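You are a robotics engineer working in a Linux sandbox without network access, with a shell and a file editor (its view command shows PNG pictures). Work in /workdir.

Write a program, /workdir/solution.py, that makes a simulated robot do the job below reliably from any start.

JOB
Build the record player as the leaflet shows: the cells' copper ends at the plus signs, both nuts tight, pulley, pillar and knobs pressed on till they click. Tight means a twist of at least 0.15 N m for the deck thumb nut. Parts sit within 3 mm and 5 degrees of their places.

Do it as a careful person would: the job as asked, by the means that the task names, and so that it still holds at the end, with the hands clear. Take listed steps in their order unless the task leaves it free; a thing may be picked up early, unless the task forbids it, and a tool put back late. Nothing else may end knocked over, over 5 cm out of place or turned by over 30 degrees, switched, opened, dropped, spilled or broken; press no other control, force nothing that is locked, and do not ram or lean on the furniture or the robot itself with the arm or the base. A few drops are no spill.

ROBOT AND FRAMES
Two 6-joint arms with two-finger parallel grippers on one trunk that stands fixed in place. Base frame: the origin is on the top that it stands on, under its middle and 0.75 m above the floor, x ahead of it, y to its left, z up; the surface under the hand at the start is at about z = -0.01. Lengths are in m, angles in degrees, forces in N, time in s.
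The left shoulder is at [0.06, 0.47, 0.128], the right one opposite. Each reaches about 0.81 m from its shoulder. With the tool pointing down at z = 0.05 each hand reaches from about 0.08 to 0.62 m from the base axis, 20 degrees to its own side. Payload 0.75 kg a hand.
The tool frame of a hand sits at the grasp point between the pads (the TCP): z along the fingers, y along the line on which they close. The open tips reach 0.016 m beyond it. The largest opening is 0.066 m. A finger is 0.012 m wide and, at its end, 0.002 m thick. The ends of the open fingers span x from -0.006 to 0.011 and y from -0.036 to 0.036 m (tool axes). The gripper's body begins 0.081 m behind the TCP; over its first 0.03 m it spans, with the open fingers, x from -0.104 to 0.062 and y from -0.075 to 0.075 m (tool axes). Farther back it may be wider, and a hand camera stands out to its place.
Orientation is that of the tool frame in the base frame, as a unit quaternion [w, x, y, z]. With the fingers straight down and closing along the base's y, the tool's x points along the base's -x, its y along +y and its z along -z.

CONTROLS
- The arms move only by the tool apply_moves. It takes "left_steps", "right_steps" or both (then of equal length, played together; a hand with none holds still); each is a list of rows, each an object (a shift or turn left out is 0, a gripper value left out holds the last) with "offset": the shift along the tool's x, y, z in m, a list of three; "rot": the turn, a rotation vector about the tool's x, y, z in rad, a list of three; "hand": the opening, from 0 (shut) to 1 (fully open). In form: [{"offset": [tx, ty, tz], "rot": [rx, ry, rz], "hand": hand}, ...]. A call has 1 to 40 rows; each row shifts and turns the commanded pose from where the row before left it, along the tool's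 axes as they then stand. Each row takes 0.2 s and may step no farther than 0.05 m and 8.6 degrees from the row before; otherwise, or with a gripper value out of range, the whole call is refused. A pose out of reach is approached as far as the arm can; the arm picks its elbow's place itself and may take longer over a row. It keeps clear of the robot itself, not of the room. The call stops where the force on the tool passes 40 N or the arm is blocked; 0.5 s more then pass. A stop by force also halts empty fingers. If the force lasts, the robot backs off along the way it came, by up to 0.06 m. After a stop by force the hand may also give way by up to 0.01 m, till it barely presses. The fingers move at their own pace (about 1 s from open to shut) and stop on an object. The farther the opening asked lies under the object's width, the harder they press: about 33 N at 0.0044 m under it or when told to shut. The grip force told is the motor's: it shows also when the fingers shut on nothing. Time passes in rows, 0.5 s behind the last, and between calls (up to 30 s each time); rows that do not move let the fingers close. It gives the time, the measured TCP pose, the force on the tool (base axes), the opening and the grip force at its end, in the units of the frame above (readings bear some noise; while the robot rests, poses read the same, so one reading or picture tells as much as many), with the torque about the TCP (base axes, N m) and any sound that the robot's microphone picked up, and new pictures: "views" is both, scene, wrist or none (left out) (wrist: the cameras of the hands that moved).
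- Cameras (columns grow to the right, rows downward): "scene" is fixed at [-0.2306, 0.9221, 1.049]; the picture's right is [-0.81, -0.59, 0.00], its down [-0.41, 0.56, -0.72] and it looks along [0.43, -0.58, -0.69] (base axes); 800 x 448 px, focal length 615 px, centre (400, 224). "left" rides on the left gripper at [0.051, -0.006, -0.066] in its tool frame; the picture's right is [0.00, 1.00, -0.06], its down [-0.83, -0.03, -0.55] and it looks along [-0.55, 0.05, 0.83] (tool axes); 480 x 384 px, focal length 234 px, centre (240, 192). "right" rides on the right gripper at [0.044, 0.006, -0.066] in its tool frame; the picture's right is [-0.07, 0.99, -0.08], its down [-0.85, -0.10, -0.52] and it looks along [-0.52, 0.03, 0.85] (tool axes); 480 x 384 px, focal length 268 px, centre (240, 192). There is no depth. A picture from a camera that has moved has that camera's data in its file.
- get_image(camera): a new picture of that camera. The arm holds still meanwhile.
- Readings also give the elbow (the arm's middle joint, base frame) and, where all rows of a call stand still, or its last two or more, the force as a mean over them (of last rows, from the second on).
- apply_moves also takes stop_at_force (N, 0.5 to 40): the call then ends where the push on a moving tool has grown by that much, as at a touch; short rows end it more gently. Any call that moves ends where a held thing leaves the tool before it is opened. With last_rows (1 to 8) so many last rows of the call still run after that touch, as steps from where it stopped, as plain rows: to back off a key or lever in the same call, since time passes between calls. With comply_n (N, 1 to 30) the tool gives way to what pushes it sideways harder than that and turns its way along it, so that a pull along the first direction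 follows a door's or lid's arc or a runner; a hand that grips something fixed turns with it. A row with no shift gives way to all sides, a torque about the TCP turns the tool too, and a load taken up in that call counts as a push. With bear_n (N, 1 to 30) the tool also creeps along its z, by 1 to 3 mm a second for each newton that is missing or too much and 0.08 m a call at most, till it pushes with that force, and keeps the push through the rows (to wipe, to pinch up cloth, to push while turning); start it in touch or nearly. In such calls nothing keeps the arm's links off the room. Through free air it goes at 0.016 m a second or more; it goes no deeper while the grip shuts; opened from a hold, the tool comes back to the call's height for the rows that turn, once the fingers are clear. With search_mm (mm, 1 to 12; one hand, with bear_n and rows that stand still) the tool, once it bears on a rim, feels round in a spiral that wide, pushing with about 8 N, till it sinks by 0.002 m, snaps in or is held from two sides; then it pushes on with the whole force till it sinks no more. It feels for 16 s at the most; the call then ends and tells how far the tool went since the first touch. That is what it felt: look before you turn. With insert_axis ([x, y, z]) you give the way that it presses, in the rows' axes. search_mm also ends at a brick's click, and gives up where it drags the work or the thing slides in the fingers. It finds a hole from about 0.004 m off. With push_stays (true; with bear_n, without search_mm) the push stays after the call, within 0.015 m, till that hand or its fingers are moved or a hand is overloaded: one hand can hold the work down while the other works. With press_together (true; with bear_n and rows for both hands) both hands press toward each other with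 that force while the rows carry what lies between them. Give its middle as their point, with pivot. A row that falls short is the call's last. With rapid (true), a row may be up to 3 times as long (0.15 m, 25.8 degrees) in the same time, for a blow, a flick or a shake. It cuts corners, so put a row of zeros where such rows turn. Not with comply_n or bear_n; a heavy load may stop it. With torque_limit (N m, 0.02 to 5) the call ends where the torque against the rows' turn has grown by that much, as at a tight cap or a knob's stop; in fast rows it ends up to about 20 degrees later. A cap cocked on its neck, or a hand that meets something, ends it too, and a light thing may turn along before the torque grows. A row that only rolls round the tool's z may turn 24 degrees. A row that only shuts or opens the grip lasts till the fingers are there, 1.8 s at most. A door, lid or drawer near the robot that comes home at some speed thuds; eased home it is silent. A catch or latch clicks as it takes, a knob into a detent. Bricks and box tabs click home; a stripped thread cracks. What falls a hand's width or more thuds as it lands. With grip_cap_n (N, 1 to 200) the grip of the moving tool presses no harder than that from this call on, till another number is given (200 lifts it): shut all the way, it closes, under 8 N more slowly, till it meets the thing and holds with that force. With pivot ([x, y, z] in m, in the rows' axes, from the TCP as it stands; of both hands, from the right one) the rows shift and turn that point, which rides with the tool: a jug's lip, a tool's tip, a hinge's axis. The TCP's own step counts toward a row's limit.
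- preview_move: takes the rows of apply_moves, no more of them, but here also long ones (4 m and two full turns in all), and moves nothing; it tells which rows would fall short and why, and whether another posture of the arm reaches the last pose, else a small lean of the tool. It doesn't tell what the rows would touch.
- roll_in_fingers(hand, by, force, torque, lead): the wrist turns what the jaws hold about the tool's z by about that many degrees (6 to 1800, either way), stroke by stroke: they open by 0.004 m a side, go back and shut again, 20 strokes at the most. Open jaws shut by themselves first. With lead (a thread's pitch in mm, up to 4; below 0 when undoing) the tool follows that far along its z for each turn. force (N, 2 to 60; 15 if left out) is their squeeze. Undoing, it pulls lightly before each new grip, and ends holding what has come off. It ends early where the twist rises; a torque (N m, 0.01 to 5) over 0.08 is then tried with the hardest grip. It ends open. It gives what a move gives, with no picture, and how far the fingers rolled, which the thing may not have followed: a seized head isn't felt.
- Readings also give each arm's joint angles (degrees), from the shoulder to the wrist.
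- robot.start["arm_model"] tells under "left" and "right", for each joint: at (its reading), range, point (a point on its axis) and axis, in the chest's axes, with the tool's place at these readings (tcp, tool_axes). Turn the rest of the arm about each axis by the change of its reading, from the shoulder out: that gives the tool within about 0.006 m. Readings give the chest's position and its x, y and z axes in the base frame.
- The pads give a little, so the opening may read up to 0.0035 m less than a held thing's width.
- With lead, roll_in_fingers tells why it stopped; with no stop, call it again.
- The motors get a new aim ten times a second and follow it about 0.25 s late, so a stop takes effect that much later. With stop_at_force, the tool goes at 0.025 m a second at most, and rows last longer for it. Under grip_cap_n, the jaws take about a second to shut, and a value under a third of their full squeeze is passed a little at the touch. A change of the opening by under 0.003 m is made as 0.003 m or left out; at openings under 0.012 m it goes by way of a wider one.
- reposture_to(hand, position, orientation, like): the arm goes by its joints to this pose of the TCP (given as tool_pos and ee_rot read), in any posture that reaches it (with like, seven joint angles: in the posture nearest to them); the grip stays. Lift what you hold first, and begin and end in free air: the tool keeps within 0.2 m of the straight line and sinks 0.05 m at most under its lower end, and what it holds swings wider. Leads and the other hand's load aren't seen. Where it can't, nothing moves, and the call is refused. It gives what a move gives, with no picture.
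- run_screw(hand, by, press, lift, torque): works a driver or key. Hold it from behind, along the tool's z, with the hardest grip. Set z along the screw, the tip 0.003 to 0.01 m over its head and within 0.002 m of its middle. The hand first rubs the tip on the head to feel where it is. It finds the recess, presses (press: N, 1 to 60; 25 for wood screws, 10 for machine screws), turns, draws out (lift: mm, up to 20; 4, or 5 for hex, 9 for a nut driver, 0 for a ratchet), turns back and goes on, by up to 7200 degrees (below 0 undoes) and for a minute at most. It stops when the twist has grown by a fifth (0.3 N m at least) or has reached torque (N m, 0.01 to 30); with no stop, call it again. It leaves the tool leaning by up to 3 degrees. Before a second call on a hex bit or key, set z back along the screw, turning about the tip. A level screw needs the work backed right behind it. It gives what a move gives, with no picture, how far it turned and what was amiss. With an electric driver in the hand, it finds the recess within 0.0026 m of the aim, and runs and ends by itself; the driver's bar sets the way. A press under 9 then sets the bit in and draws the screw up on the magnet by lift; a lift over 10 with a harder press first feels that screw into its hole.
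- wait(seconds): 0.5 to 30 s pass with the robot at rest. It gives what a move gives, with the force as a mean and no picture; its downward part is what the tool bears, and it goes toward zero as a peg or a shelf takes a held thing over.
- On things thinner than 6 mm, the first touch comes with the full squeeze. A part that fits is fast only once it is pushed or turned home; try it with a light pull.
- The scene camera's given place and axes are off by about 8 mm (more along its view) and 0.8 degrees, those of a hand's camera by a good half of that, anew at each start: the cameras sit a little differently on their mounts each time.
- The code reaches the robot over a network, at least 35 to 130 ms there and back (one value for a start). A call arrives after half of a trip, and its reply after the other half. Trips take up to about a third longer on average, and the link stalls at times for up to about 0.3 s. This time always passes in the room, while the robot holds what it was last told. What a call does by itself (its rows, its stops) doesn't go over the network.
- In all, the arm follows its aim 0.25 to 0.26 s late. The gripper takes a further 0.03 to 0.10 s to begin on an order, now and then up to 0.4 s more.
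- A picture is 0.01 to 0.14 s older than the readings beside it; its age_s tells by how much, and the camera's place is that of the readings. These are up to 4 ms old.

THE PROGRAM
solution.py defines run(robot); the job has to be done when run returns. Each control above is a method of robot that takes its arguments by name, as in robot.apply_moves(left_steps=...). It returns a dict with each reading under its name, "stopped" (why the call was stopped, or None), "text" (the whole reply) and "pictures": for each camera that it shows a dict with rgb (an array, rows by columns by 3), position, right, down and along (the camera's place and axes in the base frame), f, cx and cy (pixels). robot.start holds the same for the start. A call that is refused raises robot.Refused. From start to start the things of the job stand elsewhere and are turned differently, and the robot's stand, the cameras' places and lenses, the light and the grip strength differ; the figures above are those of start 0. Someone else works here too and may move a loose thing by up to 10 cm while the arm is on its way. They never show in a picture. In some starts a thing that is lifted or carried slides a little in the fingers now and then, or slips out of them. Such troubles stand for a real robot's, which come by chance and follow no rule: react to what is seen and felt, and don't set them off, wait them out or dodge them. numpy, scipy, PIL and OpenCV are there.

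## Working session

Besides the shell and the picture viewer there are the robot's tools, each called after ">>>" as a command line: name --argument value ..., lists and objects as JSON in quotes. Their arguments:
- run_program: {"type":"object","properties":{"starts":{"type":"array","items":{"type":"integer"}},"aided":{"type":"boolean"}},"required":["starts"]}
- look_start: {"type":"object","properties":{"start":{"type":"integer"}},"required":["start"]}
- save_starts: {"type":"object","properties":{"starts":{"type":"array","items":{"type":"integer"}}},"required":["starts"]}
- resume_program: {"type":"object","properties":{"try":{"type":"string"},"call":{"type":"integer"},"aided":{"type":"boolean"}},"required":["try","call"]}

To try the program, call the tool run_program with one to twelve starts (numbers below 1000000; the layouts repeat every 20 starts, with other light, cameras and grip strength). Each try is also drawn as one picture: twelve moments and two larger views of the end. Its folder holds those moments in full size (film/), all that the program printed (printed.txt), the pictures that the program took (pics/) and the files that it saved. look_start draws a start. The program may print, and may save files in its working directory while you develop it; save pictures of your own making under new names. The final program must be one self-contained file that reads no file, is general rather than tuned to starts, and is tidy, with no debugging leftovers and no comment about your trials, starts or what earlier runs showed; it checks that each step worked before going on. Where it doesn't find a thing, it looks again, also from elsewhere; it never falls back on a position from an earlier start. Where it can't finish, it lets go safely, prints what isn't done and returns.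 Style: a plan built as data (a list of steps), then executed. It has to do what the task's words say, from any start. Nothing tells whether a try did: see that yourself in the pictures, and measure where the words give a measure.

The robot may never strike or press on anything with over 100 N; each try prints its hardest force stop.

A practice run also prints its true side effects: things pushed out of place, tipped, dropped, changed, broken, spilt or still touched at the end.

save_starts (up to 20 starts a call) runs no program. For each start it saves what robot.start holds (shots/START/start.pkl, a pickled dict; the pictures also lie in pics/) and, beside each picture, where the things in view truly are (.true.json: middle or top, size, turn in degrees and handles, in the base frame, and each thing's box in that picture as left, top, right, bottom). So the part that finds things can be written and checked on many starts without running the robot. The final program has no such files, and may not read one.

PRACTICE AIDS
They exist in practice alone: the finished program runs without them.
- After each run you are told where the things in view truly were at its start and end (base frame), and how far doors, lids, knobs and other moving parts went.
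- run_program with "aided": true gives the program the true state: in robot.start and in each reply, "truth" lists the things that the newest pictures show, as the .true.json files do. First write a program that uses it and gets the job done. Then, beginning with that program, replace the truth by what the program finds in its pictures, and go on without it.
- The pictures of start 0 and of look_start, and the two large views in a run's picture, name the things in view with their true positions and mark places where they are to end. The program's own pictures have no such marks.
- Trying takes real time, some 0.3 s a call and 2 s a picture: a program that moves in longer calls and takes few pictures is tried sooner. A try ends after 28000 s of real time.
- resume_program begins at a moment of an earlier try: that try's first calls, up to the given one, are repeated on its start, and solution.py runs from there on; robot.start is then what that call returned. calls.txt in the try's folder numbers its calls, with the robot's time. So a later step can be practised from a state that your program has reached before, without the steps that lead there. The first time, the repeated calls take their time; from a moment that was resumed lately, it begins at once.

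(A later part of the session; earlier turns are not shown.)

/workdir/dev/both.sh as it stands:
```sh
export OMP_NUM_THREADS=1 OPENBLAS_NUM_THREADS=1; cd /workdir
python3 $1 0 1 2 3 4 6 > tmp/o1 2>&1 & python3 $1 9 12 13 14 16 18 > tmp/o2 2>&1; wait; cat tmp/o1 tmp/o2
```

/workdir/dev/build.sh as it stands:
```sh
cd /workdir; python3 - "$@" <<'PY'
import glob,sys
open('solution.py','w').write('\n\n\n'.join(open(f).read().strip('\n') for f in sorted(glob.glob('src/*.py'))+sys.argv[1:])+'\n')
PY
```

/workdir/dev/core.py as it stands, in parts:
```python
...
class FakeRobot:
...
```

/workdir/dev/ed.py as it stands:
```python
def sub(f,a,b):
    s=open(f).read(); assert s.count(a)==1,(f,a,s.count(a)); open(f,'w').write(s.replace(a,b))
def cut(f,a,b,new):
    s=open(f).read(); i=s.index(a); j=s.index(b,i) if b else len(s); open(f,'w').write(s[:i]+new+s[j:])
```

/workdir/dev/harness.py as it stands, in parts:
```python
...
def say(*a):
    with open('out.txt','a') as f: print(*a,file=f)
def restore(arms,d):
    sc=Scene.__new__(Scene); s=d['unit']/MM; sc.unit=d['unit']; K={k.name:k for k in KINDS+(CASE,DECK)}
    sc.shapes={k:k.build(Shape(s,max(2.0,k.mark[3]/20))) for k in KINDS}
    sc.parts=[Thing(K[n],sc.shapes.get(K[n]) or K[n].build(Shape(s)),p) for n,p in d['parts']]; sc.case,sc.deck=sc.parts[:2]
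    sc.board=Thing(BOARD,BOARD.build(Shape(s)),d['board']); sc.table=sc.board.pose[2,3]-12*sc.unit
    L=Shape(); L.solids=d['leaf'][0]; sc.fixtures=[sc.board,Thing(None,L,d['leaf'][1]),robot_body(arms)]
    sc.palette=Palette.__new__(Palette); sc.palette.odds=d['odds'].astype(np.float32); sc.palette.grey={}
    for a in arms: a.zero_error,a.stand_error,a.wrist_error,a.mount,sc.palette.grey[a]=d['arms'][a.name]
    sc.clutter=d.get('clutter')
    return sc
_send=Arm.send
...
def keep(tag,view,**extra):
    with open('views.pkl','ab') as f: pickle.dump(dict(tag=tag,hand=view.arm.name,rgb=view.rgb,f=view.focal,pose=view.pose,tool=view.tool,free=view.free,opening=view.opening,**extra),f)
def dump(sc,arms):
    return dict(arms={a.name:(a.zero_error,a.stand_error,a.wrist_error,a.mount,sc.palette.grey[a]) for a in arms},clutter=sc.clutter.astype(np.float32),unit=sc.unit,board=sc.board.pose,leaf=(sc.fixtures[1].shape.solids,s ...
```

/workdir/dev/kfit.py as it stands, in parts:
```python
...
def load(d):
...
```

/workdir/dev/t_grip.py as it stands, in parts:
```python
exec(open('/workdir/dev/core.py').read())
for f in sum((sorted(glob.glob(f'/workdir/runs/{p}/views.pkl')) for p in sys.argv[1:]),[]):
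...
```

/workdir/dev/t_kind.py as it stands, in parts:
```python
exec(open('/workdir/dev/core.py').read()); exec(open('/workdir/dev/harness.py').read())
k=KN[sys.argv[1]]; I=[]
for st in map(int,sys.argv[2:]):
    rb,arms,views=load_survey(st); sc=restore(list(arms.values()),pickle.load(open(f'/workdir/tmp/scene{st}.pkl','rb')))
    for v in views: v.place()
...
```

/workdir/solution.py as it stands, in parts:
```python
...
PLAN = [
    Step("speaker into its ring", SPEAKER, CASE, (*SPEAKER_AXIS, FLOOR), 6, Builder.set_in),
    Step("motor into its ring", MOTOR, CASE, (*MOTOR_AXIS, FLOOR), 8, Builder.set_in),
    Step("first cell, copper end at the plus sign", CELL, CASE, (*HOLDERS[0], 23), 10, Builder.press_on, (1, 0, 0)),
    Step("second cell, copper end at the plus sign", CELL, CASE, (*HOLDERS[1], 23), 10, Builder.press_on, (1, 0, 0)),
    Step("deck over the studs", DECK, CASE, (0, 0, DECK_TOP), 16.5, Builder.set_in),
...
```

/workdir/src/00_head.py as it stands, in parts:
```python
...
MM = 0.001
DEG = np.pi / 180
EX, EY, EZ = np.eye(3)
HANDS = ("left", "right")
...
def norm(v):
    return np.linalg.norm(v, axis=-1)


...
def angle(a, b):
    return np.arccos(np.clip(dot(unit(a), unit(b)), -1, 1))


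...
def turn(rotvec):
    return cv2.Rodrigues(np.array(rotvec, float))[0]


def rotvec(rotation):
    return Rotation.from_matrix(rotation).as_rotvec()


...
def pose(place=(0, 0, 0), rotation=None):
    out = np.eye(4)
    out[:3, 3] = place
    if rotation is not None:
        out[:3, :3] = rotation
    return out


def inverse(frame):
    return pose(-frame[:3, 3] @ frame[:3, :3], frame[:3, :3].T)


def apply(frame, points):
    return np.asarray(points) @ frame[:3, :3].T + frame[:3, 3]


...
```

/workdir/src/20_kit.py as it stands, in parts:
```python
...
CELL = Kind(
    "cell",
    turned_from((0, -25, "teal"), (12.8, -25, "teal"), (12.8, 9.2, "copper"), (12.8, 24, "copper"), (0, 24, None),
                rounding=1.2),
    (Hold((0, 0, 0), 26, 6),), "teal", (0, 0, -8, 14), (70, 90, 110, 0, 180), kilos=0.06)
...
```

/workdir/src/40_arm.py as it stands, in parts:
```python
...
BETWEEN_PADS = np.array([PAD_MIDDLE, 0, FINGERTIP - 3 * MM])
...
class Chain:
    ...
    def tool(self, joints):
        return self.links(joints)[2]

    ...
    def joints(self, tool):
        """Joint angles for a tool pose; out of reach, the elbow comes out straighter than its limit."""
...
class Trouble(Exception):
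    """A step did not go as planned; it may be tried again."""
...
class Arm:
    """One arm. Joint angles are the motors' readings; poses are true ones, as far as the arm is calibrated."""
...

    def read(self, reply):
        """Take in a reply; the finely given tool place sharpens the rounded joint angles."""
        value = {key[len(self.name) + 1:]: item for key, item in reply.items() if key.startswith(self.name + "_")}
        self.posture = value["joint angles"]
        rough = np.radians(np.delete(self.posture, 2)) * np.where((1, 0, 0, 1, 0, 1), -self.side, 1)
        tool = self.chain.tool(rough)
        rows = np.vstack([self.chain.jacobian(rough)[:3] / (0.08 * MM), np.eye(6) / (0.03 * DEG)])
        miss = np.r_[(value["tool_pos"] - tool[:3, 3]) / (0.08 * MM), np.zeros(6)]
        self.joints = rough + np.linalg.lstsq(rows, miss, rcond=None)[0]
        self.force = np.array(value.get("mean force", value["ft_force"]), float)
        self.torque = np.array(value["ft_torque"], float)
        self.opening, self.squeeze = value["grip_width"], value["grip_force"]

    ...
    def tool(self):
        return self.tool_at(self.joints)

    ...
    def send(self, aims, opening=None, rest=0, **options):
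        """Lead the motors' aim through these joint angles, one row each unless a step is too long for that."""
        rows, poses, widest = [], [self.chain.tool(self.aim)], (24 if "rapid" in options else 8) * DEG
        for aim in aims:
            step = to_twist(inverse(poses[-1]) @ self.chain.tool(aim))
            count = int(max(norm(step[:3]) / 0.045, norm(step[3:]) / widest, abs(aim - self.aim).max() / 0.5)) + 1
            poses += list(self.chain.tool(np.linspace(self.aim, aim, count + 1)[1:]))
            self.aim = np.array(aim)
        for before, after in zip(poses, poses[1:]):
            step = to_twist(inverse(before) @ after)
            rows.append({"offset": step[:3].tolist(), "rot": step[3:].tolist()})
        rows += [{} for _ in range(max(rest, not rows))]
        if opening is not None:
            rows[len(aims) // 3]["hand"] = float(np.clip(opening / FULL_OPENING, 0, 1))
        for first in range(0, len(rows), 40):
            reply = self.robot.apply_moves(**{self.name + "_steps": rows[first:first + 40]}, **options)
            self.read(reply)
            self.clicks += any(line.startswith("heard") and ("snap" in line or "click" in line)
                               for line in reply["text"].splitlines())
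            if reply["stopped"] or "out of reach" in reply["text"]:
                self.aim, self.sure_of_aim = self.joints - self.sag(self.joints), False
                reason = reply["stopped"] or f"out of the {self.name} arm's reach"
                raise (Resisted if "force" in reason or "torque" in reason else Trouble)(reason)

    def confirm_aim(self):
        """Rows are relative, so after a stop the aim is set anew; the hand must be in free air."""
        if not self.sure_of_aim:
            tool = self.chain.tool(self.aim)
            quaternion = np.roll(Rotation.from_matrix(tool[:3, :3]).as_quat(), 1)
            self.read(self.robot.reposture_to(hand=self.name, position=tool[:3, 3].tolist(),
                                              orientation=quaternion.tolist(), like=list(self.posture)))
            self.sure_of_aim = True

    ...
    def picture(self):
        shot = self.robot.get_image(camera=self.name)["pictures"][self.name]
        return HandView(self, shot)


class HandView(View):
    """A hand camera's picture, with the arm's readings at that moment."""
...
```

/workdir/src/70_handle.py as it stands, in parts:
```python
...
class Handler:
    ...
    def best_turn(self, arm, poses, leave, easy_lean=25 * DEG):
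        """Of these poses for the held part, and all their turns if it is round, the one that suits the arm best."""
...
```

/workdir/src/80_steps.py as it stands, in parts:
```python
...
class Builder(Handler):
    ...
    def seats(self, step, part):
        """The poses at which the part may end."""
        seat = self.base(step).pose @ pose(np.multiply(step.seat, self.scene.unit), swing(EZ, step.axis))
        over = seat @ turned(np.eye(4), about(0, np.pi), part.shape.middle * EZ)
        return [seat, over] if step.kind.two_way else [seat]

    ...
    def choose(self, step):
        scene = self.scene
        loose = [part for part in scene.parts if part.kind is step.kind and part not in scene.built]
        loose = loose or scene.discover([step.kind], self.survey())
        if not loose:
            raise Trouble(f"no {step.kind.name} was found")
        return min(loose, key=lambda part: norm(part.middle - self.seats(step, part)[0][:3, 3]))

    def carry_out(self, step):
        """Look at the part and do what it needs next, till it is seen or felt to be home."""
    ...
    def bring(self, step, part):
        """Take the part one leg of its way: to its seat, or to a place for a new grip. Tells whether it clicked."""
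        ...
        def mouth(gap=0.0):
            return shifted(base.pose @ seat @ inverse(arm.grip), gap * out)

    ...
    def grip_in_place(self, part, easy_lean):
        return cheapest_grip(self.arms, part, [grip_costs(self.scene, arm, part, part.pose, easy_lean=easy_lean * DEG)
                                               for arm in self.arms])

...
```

```bash
cd /workdir && cat > /tmp/e.py <<'E'
exec(open('/workdir/dev/ed.py').read())
f='/workdir/src/40_arm.py'
sub(f,'''    def read(self, reply):''','''    def call(self, control, **arguments):
        try:
            return getattr(self.robot, control)(**arguments)
        except self.robot.Refused as refusal:
            raise Trouble(f"{control} was refused: {refusal}") from None

    def read(self, reply):''')
sub(f,'self.robot.apply_moves(**{','self.call("apply_moves", **{')
sub(f,'''self.robot.reposture_to(hand=self.name, position=tool[:3, 3].tolist(),
                                              orientation''','''self.call("reposture_to", hand=self.name, position=tool[:3, 3].tolist(),
                                orientation''')
sub(f,'''        shot = self.robot.get_image(camera=self.name)["pictures"][self.name]
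        return HandView(self, shot)''','''        return HandView(self, self.call("get_image", camera=self.name)["pictures"][self.name])''')
f='/workdir/dev/harness.py'
sub(f,"    sc.clutter=d.get('clutter')\n","    sc.clutter=d.get('clutter'); sc.built=[sc.parts[i] for i in d.get('built',[0])]\n")
sub(f,"return dict(arms=","return dict(built=[sc.parts.index(p) for p in sc.built],arms=")
E
python3 /tmp/e.py
cat > dev/log.py <<'E'
CTX=dict(ref=None,tag='',n=0,t=0,b=None,pic=-1)
def mm(v): return '['+' '.join('%.1f'%x for x in np.ravel(v)/MM)+']'
def nn(v): return '['+' '.join('%.1f'%x for x in np.ravel(v))+']'
class Tap:
    def __init__(s,r): s.r=r; s.start=r.start; s.Refused=r.Refused
    def __getattr__(s,k):
        def f(**a):
            CTX['n']+=1; rep=getattr(s.r,k)(**a); CTX['t']=rep.get('t',CTX['t'])
            if rep.get('truth'): CTX['truth']=rep['truth']
            if k!='get_image':
                odd=[l for l in rep['text'].splitlines() if not l.startswith(('left_','right_','left joints','right joints','chest','t:','truth','{','Moved','Done','moved'))and l.strip()]
                for l in odd:
                    key=''.join(c for c in l if not c.isdigit())
                    if 'heard' in l.lower() or 'click' in l or rep['stopped'] or key not in CTX: say('   TEXT',l.replace('; the commanded pose is now the measured one','')[:200]); CTX[key]=1
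            return rep
        return f
def wrapm(cls,name,after=None,before=None):
    old=getattr(cls,name)
    def f(*a,**k):
        s=before(*a,**k) if before else None
        r=old(*a,**k)
        if after: after(s,r,*a,**k)
        return r
    setattr(cls,name,f)
_fit=fit_shape
def fit_shape(*a,**k):
    CTX['fit']=r=_fit(*a,**k); return r
_rec=recognise
def recognise(*a,**k):
    r=_rec(*a,**k); CTX['score']=r[0]; return r
def _pic(s,v,arm):
    b=CTX['b']; CTX['pic']+=1
    keep(CTX['tag'],v,joints=v.joints,held=arm.held and arm.held.kind.name,grip=arm.grip,truth=CTX.get('truth'),unit=b.scene and b.scene.unit,parts=b.scene and [(p.kind.name,p.pose) for p in b.scene.parts])
wrapm(Arm,'picture',_pic)
def _nudge(s,r,arm,aims,force):
    if CTX['ref'] is not None: say('      c',mm(arm.tool[:3,3]-CTX['ref'][:3,3]),('+' if np.ndim(aims)==1 else '')+'%.0f'%norm(force),'%.0f'%arm.force[2])
wrapm(Arm,'nudge',_nudge)
def _b(self,arm,mouth,*a): CTX['ref']=mouth; CTX['pecks']=0
wrapm(Arm,'advance',lambda s,r,*a:CTX.update(pecks=CTX.get('pecks',0)+1))
wrapm(Builder,'feel_in',lambda s,r,self,arm,mouth,*a:say('  IN' if r else '  NOT IN','pecks',CTX['pecks'],'at',mm(arm.tool[:3,3]-mouth[:3,3]),'lean %.0f'%(angle(mouth[:3,2],-EZ)/DEG)),_b)
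wrapm(Builder,'bear_on',lambda s,r,self,arm,goal,way,limit:say('  bore',limit,'click' if r else '','went %.1f left %.1f F %.0f'%((arm.tool-s)[:3,3]@way/MM,(goal-arm.tool)[:3,3]@way/MM,-arm.force@way)),lambda self,arm,*a:(CTX.update(ref=arm.tool) if CTX['ref'] is None else 0,arm.tool)[1])
wrapm(Handler,'travel',None,lambda *a,**k:CTX.update(ref=None))
wrapm(Scene,'measure',lambda s,r,self,part,*a:say('  measure',part.kind.name,'' if r else 'FAILED','%.2f'%(CTX['fit'].support if part.kind in OUTLINES else CTX['score']),'moved',mm(part.middle-s),'tilt %.0f'%(angle(part.pose[:3,2],EZ)/DEG),'pic',CTX['pic']),lambda self,part,*a:part.middle)
wrapm(Scene,'find_again',lambda s,r,self,part,*a:say('  find_again',part.kind.name,r,'moved',mm(part.middle-s),'pic',CTX['pic']),lambda self,part,*a:part.middle)
wrapm(Builder,'rise',lambda s,r,self,step,part:r is not None and (say('  rise %.1f'%(r/MM)),tell(self,part.kind.name)))
wrapm(Handler,'follow_up',lambda s,r,self,arm,part:say('    follow',mm(part.middle-s),'%.2f'%CTX['fit'].support,'pic',CTX['pic']),lambda self,arm,part:part.middle)
wrapm(Handler,'pick',lambda s,r,self,arm,part,hold,grip:say('  picked',arm.name,'lean %.0f'%(angle(arm.tool[:3,2],-EZ)/DEG),'off',mm((arm.grip@grip)[:3,3]),'w %.1f/%.1f %.0fN'%(arm.opening/MM,hold.width*self.scene.unit/MM,arm.squeeze)))
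wrapm(Handler,'put_down',None,lambda self,arm,where:say('  put down at',mm(where[:3,3]),'tilt %.0f'%(angle(where[:3,2],EZ)/DEG)))
wrapm(Handler,'check_grip',lambda s,r,self,arm,view:say('    grip moved',mm(apply(arm.grip,np.multiply(arm.hold.middle,self.scene.unit))-apply(s,np.multiply(arm.hold.middle,self.scene.unit))),nn(rotvec(arm.grip[:3,:3]@s[:3,:3].T)/DEG),'pic',CTX['pic']),lambda self,arm,view:arm.grip)
wrapm(Scene,'sight',lambda s,r,self,th,views:say('    sight',th.kind.name,'%.2f'%CTX['fit'].support,mm(apply(th.pose@inverse(s)-np.eye(4),views[0].tool[:3,3]))),lambda self,th,views:th.pose)
def _step(self,step):
    CTX['tag']=step.what; say('STEP',PLAN.index(step),step.what,'call',CTX['n'],'t',CTX['t'],'real %d'%(time.time()-CTX.setdefault('t0',time.time())))
    d=dump(self.scene,self.arms)
    if 'dumped' in CTX: del d['odds'],d['clutter']
    CTX['dumped']=1
    with open('states.pkl','ab') as f: pickle.dump(dict(d,step=PLAN.index(step),call=CTX['n']),f)
wrapm(Builder,'carry_out',None,_step)
_send2=Arm.send
def send(self,aims,*a,**k):
    try: _send2(self,aims,*a,**k)
    finally:
        if 'torque_limit' in k or CTX.get('tightening'): say('      n roll %.1f twist %.2f'%(self.joints[5]/DEG,self.twist),nn(self.force),'w%.1f %.0fN'%(self.opening/MM,self.squeeze),mm(apply(self.tool,BETWEEN_PADS)))
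Arm.send=send
wrapm(Builder,'tighten',lambda s,r,self,arm,w:(CTX.update(tightening=0),say('  tighten',r,'twist %.2f'%arm.twist,'after %.0f deg'%((arm.joints[5]-s)/DEG))),lambda self,arm,w:(CTX.update(tightening=1),arm.joints[5])[1])
wrapm(Handler,'__init__',None,lambda self,r:CTX.update(b=self))
def print(*a,file=None,_p=print):
    if file: _p(*a,file=file)
    else: say('>>',*a)
def which_start(robot):
    return next(n for n in range(20) if np.allclose(pickle.load(open(f'/workdir/shots/{n}/start.pkl','rb'))['left_tool_pos'],robot.start['left_tool_pos'],atol=3e-4))
def tell(b,name,arm=None):
    if arm: arm.picture()
    T=CTX.get('truth') or []; c=[t for t in T if 'case' in t['name']] or CTX.get('case'); CTX['case']=c
    for t in T:
        if t['name'].endswith({'knob':'cap','deck':'plate','idler':'wheel'}.get(name,name)) and c and norm(np.subtract(t['centre'],c[0]['centre']))<.16:
            M=inverse(pose(np.r_[c[0]['centre'][:2],c[0]['foot_top_z'][0]],turn(EZ*c[0]['yaw']*DEG)))
            say('  truth',name,nn(apply(M,t['centre'])/b.scene.unit),'tilt',t['tilt'],'yaw',t['yaw'],'case',c[0]['centre'][:2],c[0]['yaw'])
E
cat > body.py <<'E'
def run(robot):
    b=Builder(Tap(robot)); st=which_start(robot); sc=b.scene=restore(b.arms,pickle.load(open(f'/workdir/tmp/scene{st}.pkl','rb')))
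    todo={4:[2,3],6:[2,3],1:[2,3],14:[2,3],9:[4,5],16:[4,6],0:[4,7,13],12:[4,9,10],13:[4,7,13],2:[0,1,4],18:[0,4],3:[1,4,8]}[st]
    if st in (1,14): object.__setattr__(CELL.holds[0],'bite',2)
    for i in todo:
        try: b.carry_out(PLAN[i])
        except Trouble as e:
            say('TROUBLE',e); return
def _lim(*a):
    if CTX['t']>270: raise SystemExit
wrapm(Builder,'bring',None,_lim); wrapm(Builder,'tamp',None,_lim); wrapm(Builder,'screw_down',None,_lim); wrapm(Handler,'seek',None,_lim)
E
cat > dev/t_route.py <<'E'
exec(open('/workdir/dev/core.py').read()); exec(open('/workdir/dev/harness.py').read())
class Dry(Builder):
    def pick(s,arm,part,hold,grip):
        arm.held,arm.grip,arm.opening=part,inverse(grip),hold.width*s.scene.unit-.0015; s.s+='%s%d'%(arm.name[0],angle((part.pose@grip)[:3,2],-EZ)/DEG+.5)
    def to(s,arm,w): s.s+='>%d'%(angle((w@inverse(arm.grip))[:3,2],-EZ)/DEG+.5); arm.held.pose=w; arm.held=None
    def put_down(s,arm,w): s.to(arm,s.best_turn(arm,[w],.012*EZ))
    def insert(s,arm,step,w): s.to(arm,w)
    def press(s,*a): return True
for st in map(int,sys.argv[1:]):
    rb=FakeRobot(st); b=Dry.__new__(Dry); b.arms=A=[Arm(rb,h) for h in HANDS]; sc=b.scene=restore(A,pickle.load(open(f'/workdir/tmp/scene{st}.pkl','rb'))); o=[]; t0=time.time()
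    for step in PLAN:
        if not [p for p in sc.parts if p.kind is step.kind and p not in sc.built]: continue
        part=b.choose(step); b.s=''
        try:
            for k in range(4):
                if b.bring(step,part): break
            if step.fit is THREAD: a,h,g=b.grip_in_place(part,4); b.s+='(%s%d)'%(a.name[0],angle((part.pose@g)[:3,2],-EZ)/DEG+.5)
        except Trouble as e: b.s+='!!'
        for a in A: a.held=None
        part.pose=b.seats(step,part)[0]; sc.built.append(part)
        if b.s[1:]!='0>0': o.append(step.kind.name[:3]+':'+b.s)
    print(st,'%ds'%(time.time()-t0),*o)
E
bash dev/both.sh dev/t_route.py; bash dev/build.sh dev/harness.py dev/log.py body.py; python3 -c "import solution"
```

```text
0 31s spe:r14>14 mot:l21>21 cel:l4>4 nut:r0>0(r0) nut:r0>0l0>0(l0) pil:r31>29r37>53 pul:l21>21 kno:r14>14 kno:r4>4 idl:l29>29 pla:r37>37 ton:l0>0l42>51 cou:l29>35
1 21s nut:r0>0(r0) nut:r0>0l0>0(l0) kno:r8>8 kno:r21>21 pla:r8>8 ton:r10>10 cou:l0>0r0>0
2 13s spe:r4>4 mot:r8>8 cel:l8>8 cel:l12>4 dec:l14>14 nut:r0>0(r0) nut:r0>0l4>4(l0) pil:!! pul:r14>14 kno:r4>4 idl:r14>14 pla:r21>21 ton:r4>4 cou:r8>13
3 18s mot:r14>14 nut:r0>0(r0) nut:r4>4l0>0(l0) pil:r8>8 pul:r14>14 kno:r4>4 kno:r4>4 idl:r21>21 pla:r21>21 ton:r8>8 cou:l0>0r45>45
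4 9s spe:r8>8 mot:r8>8 cel:l8>8 dec:l8>8 nut:r0>0(r0) nut:r0>0l8>8(l4) pil:r4>4 pul:r14>14 idl:r14>14 pla:r21>21 ton:r21>21 cou:r8>8
6 9s spe:r8>8 mot:r8>8 cel:l8>8 dec:l14>14 nut:r0>0(r0) nut:r3>37l4>4(l0) pil:r4>4 pul:r8>8 kno:r4>4 kno:r4>4 idl:r14>14 pla:r14>14 ton:r4>4 cou:r14>14
9 10s spe:r8>8 cel:l4>4 cel:l10>0 dec:l4>4 nut:r0>0(r0) nut:r0>0l4>4(l0) pil:r4>4 kno:r21>21 idl:r4>4 pla:r14>14 ton:r4>4
12 15s spe:r4>4 mot:r8>8 cel:l4>4 dec:l8>8 nut:r0>0(r0) nut:r0>0l4>4(l0) pil:r4>4 pul:r8>8 kno:r4>4 kno:r37>53 idl:r14>14 pla:r13>14 cou:r8>8
13 9s mot:r8>8 cel:l4>4 cel:r8>8 dec:l8>8 nut:r0>0(r0) nut:r8>8l0>0(l0) pul:r8>8 kno:r4>4 idl:r14>14 pla:r14>14 ton:r8>8 cou:r8>8
14 11s nut:r0>0(r0) nut:r0>0l0>0(l0) kno:r8>8 idl:r4>4 pla:r14>14 cou:r8>8
16 18s spe:r4>4 cel:l4>4 dec:l4>4 nut:r0>0(r0) nut:r0>0l8>8(l4) pil:r33>45r0>0 pul:r4>4 kno:!! idl:r8>8 pla:r21>21 ton:r4>4 cou:r4>4
18 29s spe:r28>29l4>4 mot:r8>8 cel:r11>8 cel:l0>0r21>21 dec:l45>45 nut:r0>0l4>4(l0) nut:r0>0(r0) pil:r21>21 pul:r14>14 kno:!! kno:r8>8l14>14 idl:r8>8 pla:r8>8 ton:l8>8 cou:!!
```

>>> run_program --starts '[4,6,1,14,9,16,0,12,18]' --aided true

```text
start 4: the program ran to its end; ended at 187 s after 123 calls; force stops 1, the hardest at 40 N; side effects: none; picture: runs/018_start4/film.png
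truly, at the start (base frame, m): record player case middle [0.426, 0.004, 0.039], turned -94.0 degrees; turntable motor middle [0.236, -0.163, 0.034], turned -91.0 degrees; small loudspeaker middle [0.169, -0.372, 0.011], turned -69.0 degrees; baby cell middle [0.248, 0.12, 0.021], turned 89.0 degrees; baby cell middle [0.248, 0.04, 0.021], turned 89.0 degrees; deck plate middle [0.372, 0.315, 0.033], turned 4.0 degrees; idler wheel middle [0.316, -0.216, 0.014], turned -91.0 degrees; turntable platter middle [0.438, -0.259, 0.021], turned -41.0 degrees; tone arm middle [0.175, 0.105, 0.006], turned 4.0 degrees; counterweight middle [0.233, -0.054, 0.017], turned -91.0 degrees; deck thumb nut middle [0.347, -0.348, 0.015], turned 84.0 degrees; deck thumb nut middle [0.424, -0.426, 0.003], turned -49.0 degrees; motor pulley middle [0.312, -0.155, 0.015], turned -91.0 degrees; tone arm pillar middle [0.316, -0.282, 0.031], turned 18.0 degrees; push-on control cap middle [0.238, -0.312, 0.017], turned 75.0 degrees; push-on control cap middle [0.468, -0.432, 0.005], turned 179.0 degrees
truly, at the end (base frame, m): record player case middle [0.426, 0.004, 0.039], turned -94.0 degrees; turntable motor middle [0.236, -0.163, 0.034], turned -91.0 degrees; small loudspeaker middle [0.169, -0.372, 0.011], turned -69.0 degrees; baby cell middle [0.396, 0.063, 0.031], turned -94.0 degrees; baby cell middle [0.464, 0.059, 0.031], turned -94.0 degrees; deck plate middle [0.372, 0.315, 0.033], turned 4.0 degrees; idler wheel middle [0.316, -0.216, 0.014], turned -91.0 degrees; turntable platter middle [0.438, -0.259, 0.021], turned -41.0 degrees; tone arm middle [0.175, 0.105, 0.006], turned 4.0 degrees; counterweight middle [0.233, -0.053, 0.017], turned -91.0 degrees; deck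 thumb nut middle [0.347, -0.348, 0.015], turned 84.0 degrees; deck thumb nut middle [0.424, -0.426, 0.003], turned -49.0 degrees; motor pulley middle [0.312, -0.155, 0.015], turned -91.0 degrees; tone arm pillar middle [0.316, -0.282, 0.031], turned 18.0 degrees; push-on control cap middle [0.238, -0.312, 0.017], turned 75.0 degrees; push-on control cap middle [0.468, -0.432, 0.005], turned 179.0 degrees

start 6: the program ran to its end; ended at 244 s after 142 calls; force stops 1, the hardest at 40 N; side effects: none; picture: runs/018_start6/film.png
truly, at the start (base frame, m): record player case middle [0.426, -0.029, 0.041], turned -80.0 degrees; turntable motor middle [0.286, -0.246, 0.036], turned -80.0 degrees; small loudspeaker middle [0.23, -0.406, 0.013], turned -66.0 degrees; baby cell middle [0.104, 0.151, 0.012], turned 49.0 degrees; baby cell middle [0.211, -0.055, 0.023], turned -70.0 degrees; deck plate middle [0.322, 0.242, 0.035], turned -167.0 degrees; idler wheel middle [0.374, -0.283, 0.016], turned -80.0 degrees; turntable platter middle [0.51, -0.26, 0.023], turned 49.0 degrees; tone arm middle [0.306, -0.065, 0.02], turned -170.0 degrees; counterweight middle [0.166, -0.079, 0.008], turned -30.0 degrees; deck thumb nut middle [0.433, -0.41, 0.017], turned 99.0 degrees; deck thumb nut middle [0.618, -0.376, 0.011], turned 142.0 degrees; motor pulley middle [0.358, -0.223, 0.017], turned -80.0 degrees; tone arm pillar middle [0.386, -0.348, 0.033], turned -80.0 degrees; push-on control cap middle [0.311, -0.473, 0.007], turned -39.0 degrees; push-on control cap middle [0.569, -0.376, 0.019], turned 148.0 degrees
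truly, at the end (base frame, m): record player case middle [0.426, -0.029, 0.041], turned -80.0 degrees; turntable motor middle [0.286, -0.246, 0.036], turned -80.0 degrees; small loudspeaker middle [0.23, -0.406, 0.013], turned -66.0 degrees; baby cell middle [0.382, 0.021, 0.033], turned -80.0 degrees; baby cell middle [0.449, 0.033, 0.033], turned -80.0 degrees; deck plate middle [0.322, 0.242, 0.035], turned -167.0 degrees; idler wheel middle [0.374, -0.283, 0.016], turned -80.0 degrees; turntable platter middle [0.51, -0.26, 0.023], turned 49.0 degrees; tone arm middle [0.306, -0.065, 0.02], turned -170.0 degrees; counterweight middle [0.166, -0.079, 0.008], turned -30.0 degrees; deck thumb nut middle [0.433, -0.41, 0.017], turned 99.0 degrees; deck thumb nut middle [0.618, -0.376, 0.011], turned 141.0 degrees; motor pulley middle [0.358, -0.223, 0.017], turned -80.0 degrees; tone arm pillar middle [0.386, -0.347, 0.033], turned -80.0 degrees; push-on control cap middle [0.311, -0.473, 0.007], turned -39.0 degrees; push-on control cap middle [0.569, -0.376, 0.019], turned 148.0 degrees

start 1: the program ran to its end; ended at 196 s after 124 calls; force stops 0; side effects: none; picture: runs/018_start1/film.png
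truly, at the start (base frame, m): record player case middle [0.36, -0.003, 0.032], turned -101.0 degrees; turntable motor middle [0.148, -0.153, 0.027], turned -103.0 degrees; small loudspeaker middle [0.135, -0.229, 0.015], turned -103.0 degrees; baby cell middle [0.136, 0.177, 0.003], turned -40.0 degrees; baby cell middle [0.128, 0.102, 0.003], turned 74.0 degrees; deck plate middle [0.377, 0.273, 0.026], turned 168.0 degrees; idler wheel middle [0.215, -0.222, 0.007], turned -103.0 degrees; turntable platter middle [0.321, -0.241, 0.014], turned 120.0 degrees; tone arm middle [0.238, 0.007, 0.011], turned 167.0 degrees; counterweight middle [0.32, 0.167, 0.011], turned 167.0 degrees; deck thumb nut middle [0.282, -0.368, 0.008], turned 71.0 degrees; deck thumb nut middle [0.316, -0.377, 0.008], turned -98.0 degrees; motor pulley middle [0.224, -0.161, 0.008], turned -103.0 degrees; tone arm pillar middle [0.224, -0.289, 0.021], turned -172.0 degrees; push-on control cap middle [0.091, -0.354, 0.01], turned -34.0 degrees; push-on control cap middle [0.215, -0.372, 0.01], turned -97.0 degrees
truly, at the end (base frame, m): record player case middle [0.36, -0.002, 0.032], turned -101.0 degrees; turntable motor middle [0.148, -0.153, 0.027], turned -103.0 degrees; small loudspeaker middle [0.135, -0.229, 0.015], turned -103.0 degrees; baby cell middle [0.337, 0.06, 0.024], turned -101.0 degrees; baby cell middle [0.405, 0.047, 0.024], turned -101.0 degrees; deck plate middle [0.377, 0.273, 0.026], turned 168.0 degrees; idler wheel middle [0.215, -0.222, 0.007], turned -103.0 degrees; turntable platter middle [0.321, -0.241, 0.014], turned 120.0 degrees; tone arm middle [0.238, 0.007, 0.011], turned 167.0 degrees; deck thumb nut middle [0.282, -0.368, 0.008], turned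 71.0 degrees; deck thumb nut middle [0.316, -0.377, 0.008], turned -98.0 degrees; motor pulley middle [0.224, -0.161, 0.008], turned -103.0 degrees; tone arm pillar middle [0.224, -0.289, 0.021], turned -172.0 degrees; push-on control cap middle [0.091, -0.354, 0.01], turned -34.0 degrees; push-on control cap middle [0.215, -0.372, 0.01], turned -97.0 degrees; grey project board middle [0.311, 0.005, 0.002], turned -103.0 degrees

start 14: the program ran to its end; ended at 164 s after 101 calls; force stops 0; side effects: none; picture: runs/018_start14/film.png
truly, at the start (base frame, m): record player case middle [0.327, 0.038, 0.036], turned -104.0 degrees; turntable motor middle [0.098, -0.107, 0.032], turned -104.0 degrees; small loudspeaker middle [0.088, -0.19, 0.019], turned 40.0 degrees; baby cell middle [0.047, 0.19, 0.006], turned 63.0 degrees; baby cell middle [0.16, 0.096, 0.018], turned 76.0 degrees; deck plate middle [0.36, 0.309, 0.03], turned 176.0 degrees; idler wheel middle [0.166, -0.181, 0.01], turned -104.0 degrees; turntable platter middle [0.271, -0.211, 0.018], turned -14.0 degrees; tone arm middle [0.196, 0.056, 0.014], turned 166.0 degrees; counterweight middle [0.121, 0.005, 0.014], turned -104.0 degrees; deck thumb nut middle [0.171, -0.289, 0.011], turned 32.0 degrees; deck thumb nut middle [0.294, -0.348, 0.011], turned 21.0 degrees; motor pulley middle [0.177, -0.117, 0.011], turned -104.0 degrees; tone arm pillar middle [0.154, -0.223, 0.025], turned -78.0 degrees; push-on control cap middle [0.035, -0.207, 0.013], turned -23.0 degrees; push-on control cap middle [0.2, -0.381, 0.001], turned 103.0 degrees
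truly, at the end (base frame, m): record player case middle [0.325, 0.039, 0.036], turned -104.0 degrees; turntable motor middle [0.098, -0.107, 0.032], turned -104.0 degrees; small loudspeaker middle [0.088, -0.19, 0.019], turned 40.0 degrees; baby cell middle [0.305, 0.105, 0.031], turned -104.0 degrees; baby cell middle [0.374, 0.088, 0.028], turned -104.0 degrees; deck plate middle [0.36, 0.309, 0.03], turned 176.0 degrees; idler wheel middle [0.166, -0.181, 0.01], turned -104.0 degrees; turntable platter middle [0.271, -0.211, 0.018], turned -14.0 degrees; tone arm middle [0.196, 0.056, 0.014], turned 166.0 degrees; counterweight middle [0.121, 0.005, 0.014], turned -104.0 degrees; deck thumb nut middle [0.171, -0.289, 0.011], turned 32.0 degrees; deck thumb nut middle [0.294, -0.348, 0.011], turned 21.0 degrees; motor pulley middle [0.177, -0.117, 0.011], turned -104.0 degrees; tone arm pillar middle [0.154, -0.223, 0.025], turned -78.0 degrees; push-on control cap middle [0.035, -0.207, 0.013], turned -23.0 degrees; push-on control cap middle [0.2, -0.381, 0.001], turned 103.0 degrees

start 9: the program ran to its end; ended at 298 s after 149 calls; force stops 0; side effects: none; picture: runs/018_start9/film.png
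truly, at the start (base frame, m): record player case middle [0.37, -0.013, 0.04], turned -105.0 degrees; turntable motor middle [0.153, -0.147, 0.035], turned -103.0 degrees; small loudspeaker middle [0.033, -0.327, 0.012], turned -42.0 degrees; baby cell middle [0.194, 0.133, 0.022], turned -78.0 degrees; baby cell middle [0.108, 0.073, 0.011], turned 109.0 degrees; deck plate middle [0.392, 0.294, 0.034], turned 165.0 degrees; idler wheel middle [0.219, -0.216, 0.015], turned -103.0 degrees; turntable platter middle [0.333, -0.243, 0.022], turned -109.0 degrees; tone arm middle [0.244, 0.012, 0.019], turned 167.0 degrees; counterweight middle [0.201, 0.021, 0.019], turned 36.0 degrees; deck thumb nut middle [0.226, -0.382, 0.016], turned 179.0 degrees; deck thumb nut middle [0.357, -0.38, 0.016], turned 0.0 degrees; motor pulley middle [0.229, -0.155, 0.016], turned -103.0 degrees; tone arm pillar middle [0.204, -0.281, 0.032], turned -103.0 degrees; push-on control cap middle [0.169, -0.395, 0.006], turned -24.0 degrees; push-on control cap middle [0.368, -0.441, 0.006], turned -114.0 degrees
truly, at the end (base frame, m): record player case middle [0.372, -0.006, 0.04], turned -107.0 degrees; turntable motor middle [0.153, -0.147, 0.035], turned -103.0 degrees; small loudspeaker middle [0.033, -0.327, 0.012], turned -42.0 degrees; baby cell middle [0.192, 0.132, 0.022], turned -78.0 degrees; baby cell middle [0.108, 0.073, 0.011], turned 109.0 degrees; deck plate middle [0.372, -0.006, 0.07], turned -107.0 degrees; idler wheel middle [0.219, -0.216, 0.015], turned -103.0 degrees; turntable platter middle [0.333, -0.243, 0.022], turned -109.0 degrees; tone arm middle [0.244, 0.012, 0.019], turned 167.0 degrees; counterweight middle [0.198, 0.019, 0.018], turned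 36.0 degrees; deck thumb nut middle [0.263, -0.094, 0.064], turned -89.0 degrees; deck thumb nut middle [0.357, -0.38, 0.016], turned 0.0 degrees; motor pulley middle [0.229, -0.155, 0.016], turned -103.0 degrees; tone arm pillar middle [0.204, -0.281, 0.032], turned -103.0 degrees; push-on control cap middle [0.169, -0.395, 0.006], turned -24.0 degrees; push-on control cap middle [0.368, -0.441, 0.006], turned -114.0 degrees

start 16: the program ran to its end; ended at 326 s after 194 calls; force stops 0; side effects: none; picture: runs/018_start16/film.png
truly, at the start (base frame, m): record player case middle [0.402, 0.003, 0.037], turned -105.0 degrees; turntable motor middle [0.181, -0.135, 0.032], turned -100.0 degrees; small loudspeaker middle [0.066, -0.267, 0.008], turned 169.0 degrees; baby cell middle [0.253, 0.202, 0.019], turned 165.0 degrees; baby cell middle [0.12, 0.113, 0.007], turned -41.0 degrees; deck plate middle [0.382, 0.325, 0.03], turned 165.0 degrees; idler wheel middle [0.254, -0.202, 0.011], turned -100.0 degrees; turntable platter middle [0.363, -0.221, 0.018], turned -13.0 degrees; tone arm middle [0.264, 0.035, 0.015], turned 170.0 degrees; counterweight middle [0.186, 0.075, 0.015], turned 161.0 degrees; deck thumb nut middle [0.339, -0.381, 0.012], turned 111.0 degrees; deck thumb nut middle [0.374, -0.354, 0.012], turned 119.0 degrees; motor pulley middle [0.26, -0.138, 0.012], turned -100.0 degrees; tone arm pillar middle [0.264, -0.263, 0.019], turned -10.0 degrees; push-on control cap middle [0.178, -0.376, 0.002], turned 140.0 degrees; push-on control cap middle [0.428, -0.423, 0.002], turned 25.0 degrees
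truly, at the end (base frame, m): record player case middle [0.411, 0.003, 0.037], turned -109.0 degrees; turntable motor middle [0.181, -0.135, 0.032], turned -100.0 degrees; small loudspeaker middle [0.066, -0.267, 0.008], turned 169.0 degrees; baby cell middle [0.254, 0.204, 0.018], turned 165.0 degrees; baby cell middle [0.12, 0.113, 0.007], turned -41.0 degrees; deck plate middle [0.41, 0.003, 0.068], turned -109.0 degrees; idler wheel middle [0.254, -0.202, 0.011], turned -100.0 degrees; turntable platter middle [0.363, -0.221, 0.018], turned -13.0 degrees; tone arm middle [0.264, 0.035, 0.015], turned 170.0 degrees; counterweight middle [0.183, 0.076, 0.014], turned 161.0 degrees; deck thumb nut middle [0.339, -0.381, 0.012], turned 111.0 degrees; deck thumb nut middle [0.527, 0.089, 0.062], turned -94.0 degrees; motor pulley middle [0.26, -0.138, 0.012], turned -100.0 degrees; tone arm pillar middle [0.265, -0.262, 0.019], turned -1.0 degrees; push-on control cap middle [0.178, -0.376, 0.002], turned 140.0 degrees; push-on control cap middle [0.428, -0.423, 0.002], turned 25.0 degrees

start 0: the program ran to its end; ended at 314 s after 162 calls; force stops 0; side effects: none; picture: runs/018_start0/film.png
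truly, at the start (base frame, m): record player case middle [0.435, 0.076, 0.033], turned -90.0 degrees; turntable motor middle [0.237, -0.114, 0.028], turned -93.0 degrees; small loudspeaker middle [0.2, -0.255, 0.016], turned -124.0 degrees; baby cell middle [0.301, 0.166, 0.014], turned -93.0 degrees; baby cell middle [0.259, 0.093, 0.014], turned 87.0 degrees; deck plate middle [0.397, 0.37, 0.026], turned 167.0 degrees; idler wheel middle [0.316, -0.173, 0.007], turned -93.0 degrees; turntable platter middle [0.448, -0.184, 0.014], turned 166.0 degrees; tone arm middle [0.151, 0.172, -0.001], turned -128.0 degrees; counterweight middle [0.222, 0.283, 0.01], turned 93.0 degrees; deck thumb nut middle [0.404, -0.327, 0.008], turned 165.0 degrees; deck thumb nut middle [0.462, -0.323, 0.008], turned 124.0 degrees; motor pulley middle [0.315, -0.109, 0.008], turned -93.0 degrees; tone arm pillar middle [0.335, -0.225, 0.013], turned -171.0 degrees; push-on control cap middle [0.246, -0.331, 0.01], turned -50.0 degrees; push-on control cap middle [0.342, -0.356, -0.002], turned -175.0 degrees
truly, at the end (base frame, m): record player case middle [0.435, 0.077, 0.033], turned -90.0 degrees; turntable motor middle [0.237, -0.114, 0.028], turned -93.0 degrees; small loudspeaker middle [0.2, -0.255, 0.016], turned -124.0 degrees; baby cell middle [0.301, 0.166, 0.014], turned -93.0 degrees; baby cell middle [0.259, 0.093, 0.014], turned 87.0 degrees; deck plate middle [0.434, 0.077, 0.063], turned -90.0 degrees; idler wheel middle [0.316, -0.173, 0.007], turned -93.0 degrees; turntable platter middle [0.448, -0.184, 0.014], turned 166.0 degrees; tone arm middle [0.024, 0.192, -0.001], turned 8.0 degrees; deck thumb nut middle [0.404, -0.327, 0.008], turned 165.0 degrees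; deck thumb nut middle [0.462, -0.323, 0.008], turned 124.0 degrees; motor pulley middle [0.315, -0.109, 0.008], turned -93.0 degrees; tone arm pillar middle [0.488, -0.027, 0.062], turned -53.0 degrees; push-on control cap middle [0.246, -0.331, 0.01], turned -50.0 degrees; push-on control cap middle [0.342, -0.356, -0.002], turned -175.0 degrees; grey project board middle [0.374, 0.072, 0.002], turned -93.0 degrees

start 12: the program ran to its end; ended at 304 s after 157 calls; force stops 0; side effects: none; picture: runs/018_start12/film.png
truly, at the start (base frame, m): record player case middle [0.416, 0.002, 0.037], turned -92.0 degrees; turntable motor middle [0.232, -0.179, 0.032], turned -92.0 degrees; small loudspeaker middle [0.196, -0.301, 0.02], turned -113.0 degrees; baby cell middle [0.166, 0.143, 0.008], turned -85.0 degrees; baby cell middle [0.201, 0.028, 0.019], turned 22.0 degrees; deck plate middle [0.378, 0.287, 0.031], turned -177.0 degrees; idler wheel middle [0.31, -0.234, 0.012], turned -92.0 degrees; turntable platter middle [0.455, -0.248, 0.019], turned -93.0 degrees; tone arm middle [0.291, -0.007, 0.016], turned 178.0 degrees; counterweight middle [0.146, 0.065, 0.004], turned -36.0 degrees; deck thumb nut middle [0.377, -0.381, 0.013], turned -67.0 degrees; deck thumb nut middle [0.425, -0.433, 0.002], turned -91.0 degrees; tone arm pillar middle [0.282, -0.291, 0.026], turned -160.0 degrees; push-on control cap middle [0.263, -0.418, 0.006], turned -18.0 degrees; push-on control cap middle [0.331, -0.417, 0.003], turned 65.0 degrees; grey project board middle [0.362, 0.004, 0.007], turned -92.0 degrees
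truly, at the end (base frame, m): record player case middle [0.416, 0.002, 0.037], turned -92.0 degrees; turntable motor middle [0.232, -0.179, 0.032], turned -92.0 degrees; small loudspeaker middle [0.196, -0.301, 0.02], turned -113.0 degrees; baby cell middle [0.201, 0.028, 0.019], turned 22.0 degrees; deck plate middle [0.416, 0.002, 0.066], turned -93.0 degrees; idler wheel middle [0.31, -0.234, 0.012], turned -92.0 degrees; turntable platter middle [0.455, -0.248, 0.019], turned -93.0 degrees; tone arm middle [0.291, -0.007, 0.016], turned 178.0 degrees; deck thumb nut middle [0.313, -0.325, 0.013], turned -65.0 degrees; deck thumb nut middle [0.425, -0.433, 0.002], turned -91.0 degrees; tone arm pillar middle [0.282, -0.291, 0.026], turned -160.0 degrees; push-on control cap middle [0.338, -0.066, 0.066], turned 96.0 degrees; push-on control cap middle [0.339, -0.028, 0.066], turned -95.0 degrees; grey project board middle [0.362, 0.004, 0.007], turned -92.0 degrees; record player leaflet middle [0.648, -0.056, 0.129], turned -92.0 degrees

start 18: the program ran to its end; ended at 164 s after 89 calls; force stops 0; side effects: none; picture: runs/018_start18/film.png
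truly, at the start (base frame, m): record player case middle [0.461, -0.015, 0.038], turned 103.0 degrees; turntable motor middle [0.279, -0.212, 0.033], turned -84.0 degrees; small loudspeaker middle [0.294, -0.457, 0.013], turned -11.0 degrees; baby cell middle [0.256, 0.132, 0.019], turned -91.0 degrees; baby cell middle [0.188, -0.004, 0.014], turned 14.0 degrees; deck plate middle [0.358, 0.284, 0.031], turned -174.0 degrees; idler wheel middle [0.387, -0.224, 0.012], turned 67.0 degrees; turntable platter middle [0.507, -0.253, 0.019], turned 26.0 degrees; tone arm middle [0.313, -0.024, 0.016], turned -174.0 degrees; counterweight middle [0.179, 0.126, 0.004], turned 175.0 degrees; deck thumb nut middle [0.421, -0.358, 0.013], turned -26.0 degrees; deck thumb nut middle [0.51, -0.374, 0.013], turned 22.0 degrees; motor pulley middle [0.356, -0.193, 0.013], turned -84.0 degrees; tone arm pillar middle [0.369, -0.3, 0.026], turned 152.0 degrees; push-on control cap middle [0.217, -0.372, 0.003], turned 136.0 degrees; push-on control cap middle [0.473, -0.432, 0.005], turned -54.0 degrees
truly, at the end (base frame, m): record player case middle [0.461, -0.015, 0.038], turned 103.0 degrees; turntable motor middle [0.279, -0.212, 0.033], turned -84.0 degrees; baby cell middle [0.256, 0.132, 0.019], turned -91.0 degrees; baby cell middle [0.188, -0.003, 0.014], turned 14.0 degrees; deck plate middle [0.461, -0.016, 0.069], turned 103.0 degrees; idler wheel middle [0.387, -0.224, 0.012], turned 67.0 degrees; turntable platter middle [0.507, -0.253, 0.019], turned 26.0 degrees; tone arm middle [0.313, -0.024, 0.016], turned -174.0 degrees; counterweight middle [0.179, 0.126, 0.004], turned 175.0 degrees; deck thumb nut middle [0.421, -0.358, 0.013], turned -26.0 degrees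; deck thumb nut middle [0.51, -0.374, 0.013], turned 22.0 degrees; motor pulley middle [0.356, -0.193, 0.013], turned -84.0 degrees; tone arm pillar middle [0.369, -0.3, 0.026], turned 152.0 degrees; push-on control cap middle [0.217, -0.372, 0.003], turned 136.0 degrees; push-on control cap middle [0.473, -0.432, 0.005], turned -54.0 degrees; grey project board middle [0.385, -0.001, 0.007], turned -84.0 degrees
```

```bash
cd /workdir; for s in 4 6 1 14; do echo "== $s"; grep -v "^      c\|^    [gsf]" runs/018_start$s/out.txt | cut -c1-130 | sed 's/ case \[.*//'; done
```

```text
== 4
STEP 2 first cell, copper end at the plus sign call 2 t 1.6 real 0
  measure cell  0.78 moved [0.5 -0.1 -0.2] tilt 90 pic 1
  picked left lean 8 off [-0.9 -0.0 0.1] w 23.1/24.6 33N
  IN pecks 1 at [-0.6 -0.4 -3.3] lean 8
  bore 30.0  went 0.3 left 11.8 F 31
  measure cell  0.67 moved [-0.5 -0.5 0.2] tilt 90 pic 6
  rise 7.1
  truth cell [-59.7 35.0 31.7] tilt 10 yaw -94.0
   TEXT stops so far: 1, the hardest at 40 N
   TEXT stopped in row 3 (left hand): the force on the tool passed its limit at 40 N (the readings are from after the stop)
  bore 37.0  went 9.7 left 7.3 F -1
  measure cell  0.63 moved [0.9 1.1 -9.2] tilt 90 pic 9
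  rise -1.8
  truth cell [-60.8 36.0 23.3] tilt 13 yaw -94.0
STEP 3 second cell, copper end at the plus sign call 65 t 97.0 real 172
  measure cell  0.75 moved [0.4 0.2 0.7] tilt 90 pic 11
  picked left lean 0 off [-0.3 -0.0 -1.3] w 23.1/24.6 33N
  IN pecks 1 at [-0.1 0.6 -1.4] lean 0
  bore 30.0  went 0.5 left 13.6 F 30
  measure cell  0.73 moved [-0.1 -0.5 -1.9] tilt 90 pic 16
  rise 6.7
  truth cell [-61.0 -36.1 30.6] tilt 10 yaw -93.0
  truth cell [-60.8 36.0 23.3] tilt 13 yaw -94.0
  bore 37.0  went 8.0 left 6.7 F 31
  measure cell  0.64 moved [-0.0 -1.0 -7.2] tilt 90 pic 19
  rise -0.4
  truth cell [-60.0 -36.0 23.3] tilt 13 yaw -94.0
  truth cell [-60.8 36.0 23.3] tilt 13 yaw -94.0
== 6
STEP 2 first cell, copper end at the plus sign call 2 t 1.6 real 0
  measure cell  0.79 moved [-0.1 -0.3 -0.2] tilt 90 pic 1
>> first cell, copper end at the plus sign: the cell is not where it was; looking again
  measure case  0.72 moved [0.3 0.0 0.2] tilt 0 pic 4
  measure cell FAILED 0.02 moved [0.0 0.0 0.0] tilt 90 pic 6
  find_again cell True moved [23.6 -18.7 -0.0] pic 10
  measure cell  0.75 moved [0.2 -0.0 -0.1] tilt 90 pic 12
  picked left lean 8 off [-0.2 0.0 -0.2] w 23.1/24.5 32N
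  IN pecks 1 at [-0.5 0.1 -2.7] lean 8
  bore 30.0  went 1.1 left 11.6 F 31
  measure cell  0.72 moved [-0.1 0.7 0.0] tilt 90 pic 17
  rise 6.6
  truth cell [-60.6 35.5 30.8] tilt 109 yaw -80.0
   TEXT stops so far: 1, the hardest at 40 N
   TEXT stopped in row 3 (left hand): the force on the tool passed its limit at 40 N (the readings are from after the stop)
  bore 37.0  went 10.2 left 6.9 F 1
  measure cell  0.71 moved [0.9 0.1 -7.8] tilt 90 pic 20
  rise -1.3
  truth cell [-60.6 35.5 23.4] tilt 112 yaw -80.0
STEP 3 second cell, copper end at the plus sign call 87 t 152.3 real 240
  measure cell  0.76 moved [-0.1 -0.0 0.7] tilt 90 pic 22
  picked left lean 0 off [-0.6 -0.1 -0.1] w 23.0/24.5 32N
  IN pecks 1 at [-1.9 0.4 -2.9] lean 0
  bore 30.0  went 1.7 left 10.8 F 30
  measure cell  0.75 moved [0.3 0.0 -0.8] tilt 90 pic 27
  rise 5.0
  truth cell [-60.6 -37.9 29.7] tilt 11 yaw -79.0
  truth cell [-60.6 35.5 23.4] tilt 112 yaw -80.0
  bore 37.0  went 19.0 left -2.4 F 19
  measure cell  0.66 moved [0.8 0.9 -5.5] tilt 90 pic 30
  rise -0.4
  truth cell [-60.4 -36.8 23.4] tilt 18 yaw -80.0
  truth cell [-60.6 35.5 23.4] tilt 112 yaw -80.0
== 1
STEP 2 first cell, copper end at the plus sign call 2 t 1.6 real 0
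  measure cell  0.80 moved [0.3 -0.0 -0.4] tilt 90 pic 1
  picked left lean 0 off [0.4 -0.0 0.7] w 23.5/24.7 31N
  IN pecks 1 at [0.7 0.4 -0.6] lean 0
  bore 30.0  went 6.9 left 7.9 F 33
  measure cell  0.78 moved [-0.3 -0.2 -0.4] tilt 90 pic 6
  rise 2.5
  truth cell [-59.4 35.6 26.3] tilt 0 yaw -101.0
  bore 37.0  went 6.2 left 10.5 F 38
  measure cell  0.74 moved [0.8 -0.4 -3.3] tilt 90 pic 9
  rise -0.5
  truth cell [-59.6 36.6 23.1] tilt 13 yaw -101.0
STEP 3 second cell, copper end at the plus sign call 64 t 102.0 real 195
  measure cell  0.79 moved [0.2 0.1 0.3] tilt 90 pic 11
  picked left lean 0 off [0.7 0.0 -0.3] w 23.5/24.7 31N
  IN pecks 1 at [-0.4 0.8 -2.8] lean 0
  bore 30.0  went 4.5 left 8.2 F 32
  measure cell  0.62 moved [-0.4 -0.2 0.1] tilt 90 pic 16
  rise 3.2
  truth cell [-59.6 -35.1 26.3] tilt 2 yaw -101.0
  truth cell [-59.6 36.6 23.1] tilt 13 yaw -101.0
  bore 37.0  went 4.9 left 10.7 F 37
  measure cell  0.63 moved [-0.1 -0.0 -3.0] tilt 90 pic 19
  rise 0.2
  truth cell [-59.4 -36.2 23.1] tilt 11 yaw -101.0
  truth cell [-59.6 36.6 23.1] tilt 13 yaw -101.0
== 14
STEP 2 first cell, copper end at the plus sign call 2 t 1.6 real 0
  measure cell  0.78 moved [0.7 0.4 0.7] tilt 90 pic 1
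  picked left lean 0 off [0.9 0.1 0.8] w 24.3/25.8 26N
  IN pecks 1 at [-0.6 0.2 -2.1] lean 0
  bore 30.0  went 6.9 left 6.9 F 30
  measure cell  0.67 moved [-0.3 0.2 0.5] tilt 90 pic 6
  rise 2.3
  truth cell [-59.0 36.3 26.2] tilt 12 yaw -105.0
  bore 37.0  went 15.8 left -1.2 F 28
  measure cell  0.62 moved [0.1 0.1 -3.4] tilt 90 pic 9
  rise -0.9
  truth cell [-59.7 35.0 23.2] tilt 39 yaw -104.0
STEP 3 second cell, copper end at the plus sign call 64 t 101.5 real 191
  measure cell  0.70 moved [-0.2 0.1 1.8] tilt 90 pic 11
  picked left lean 0 off [0.1 -0.0 -0.1] w 24.3/25.8 26N
  IN pecks 1 at [-0.9 1.1 -2.6] lean 1
  bore 30.0  went 6.2 left 7.1 F 32
  measure cell  0.69 moved [0.1 -0.0 -0.6] tilt 90 pic 16
  rise 1.3
  truth cell [-59.8 -35.7 26.2] tilt 57 yaw -104.0
  truth cell [-60.0 36.0 23.2] tilt 39 yaw -104.0
```

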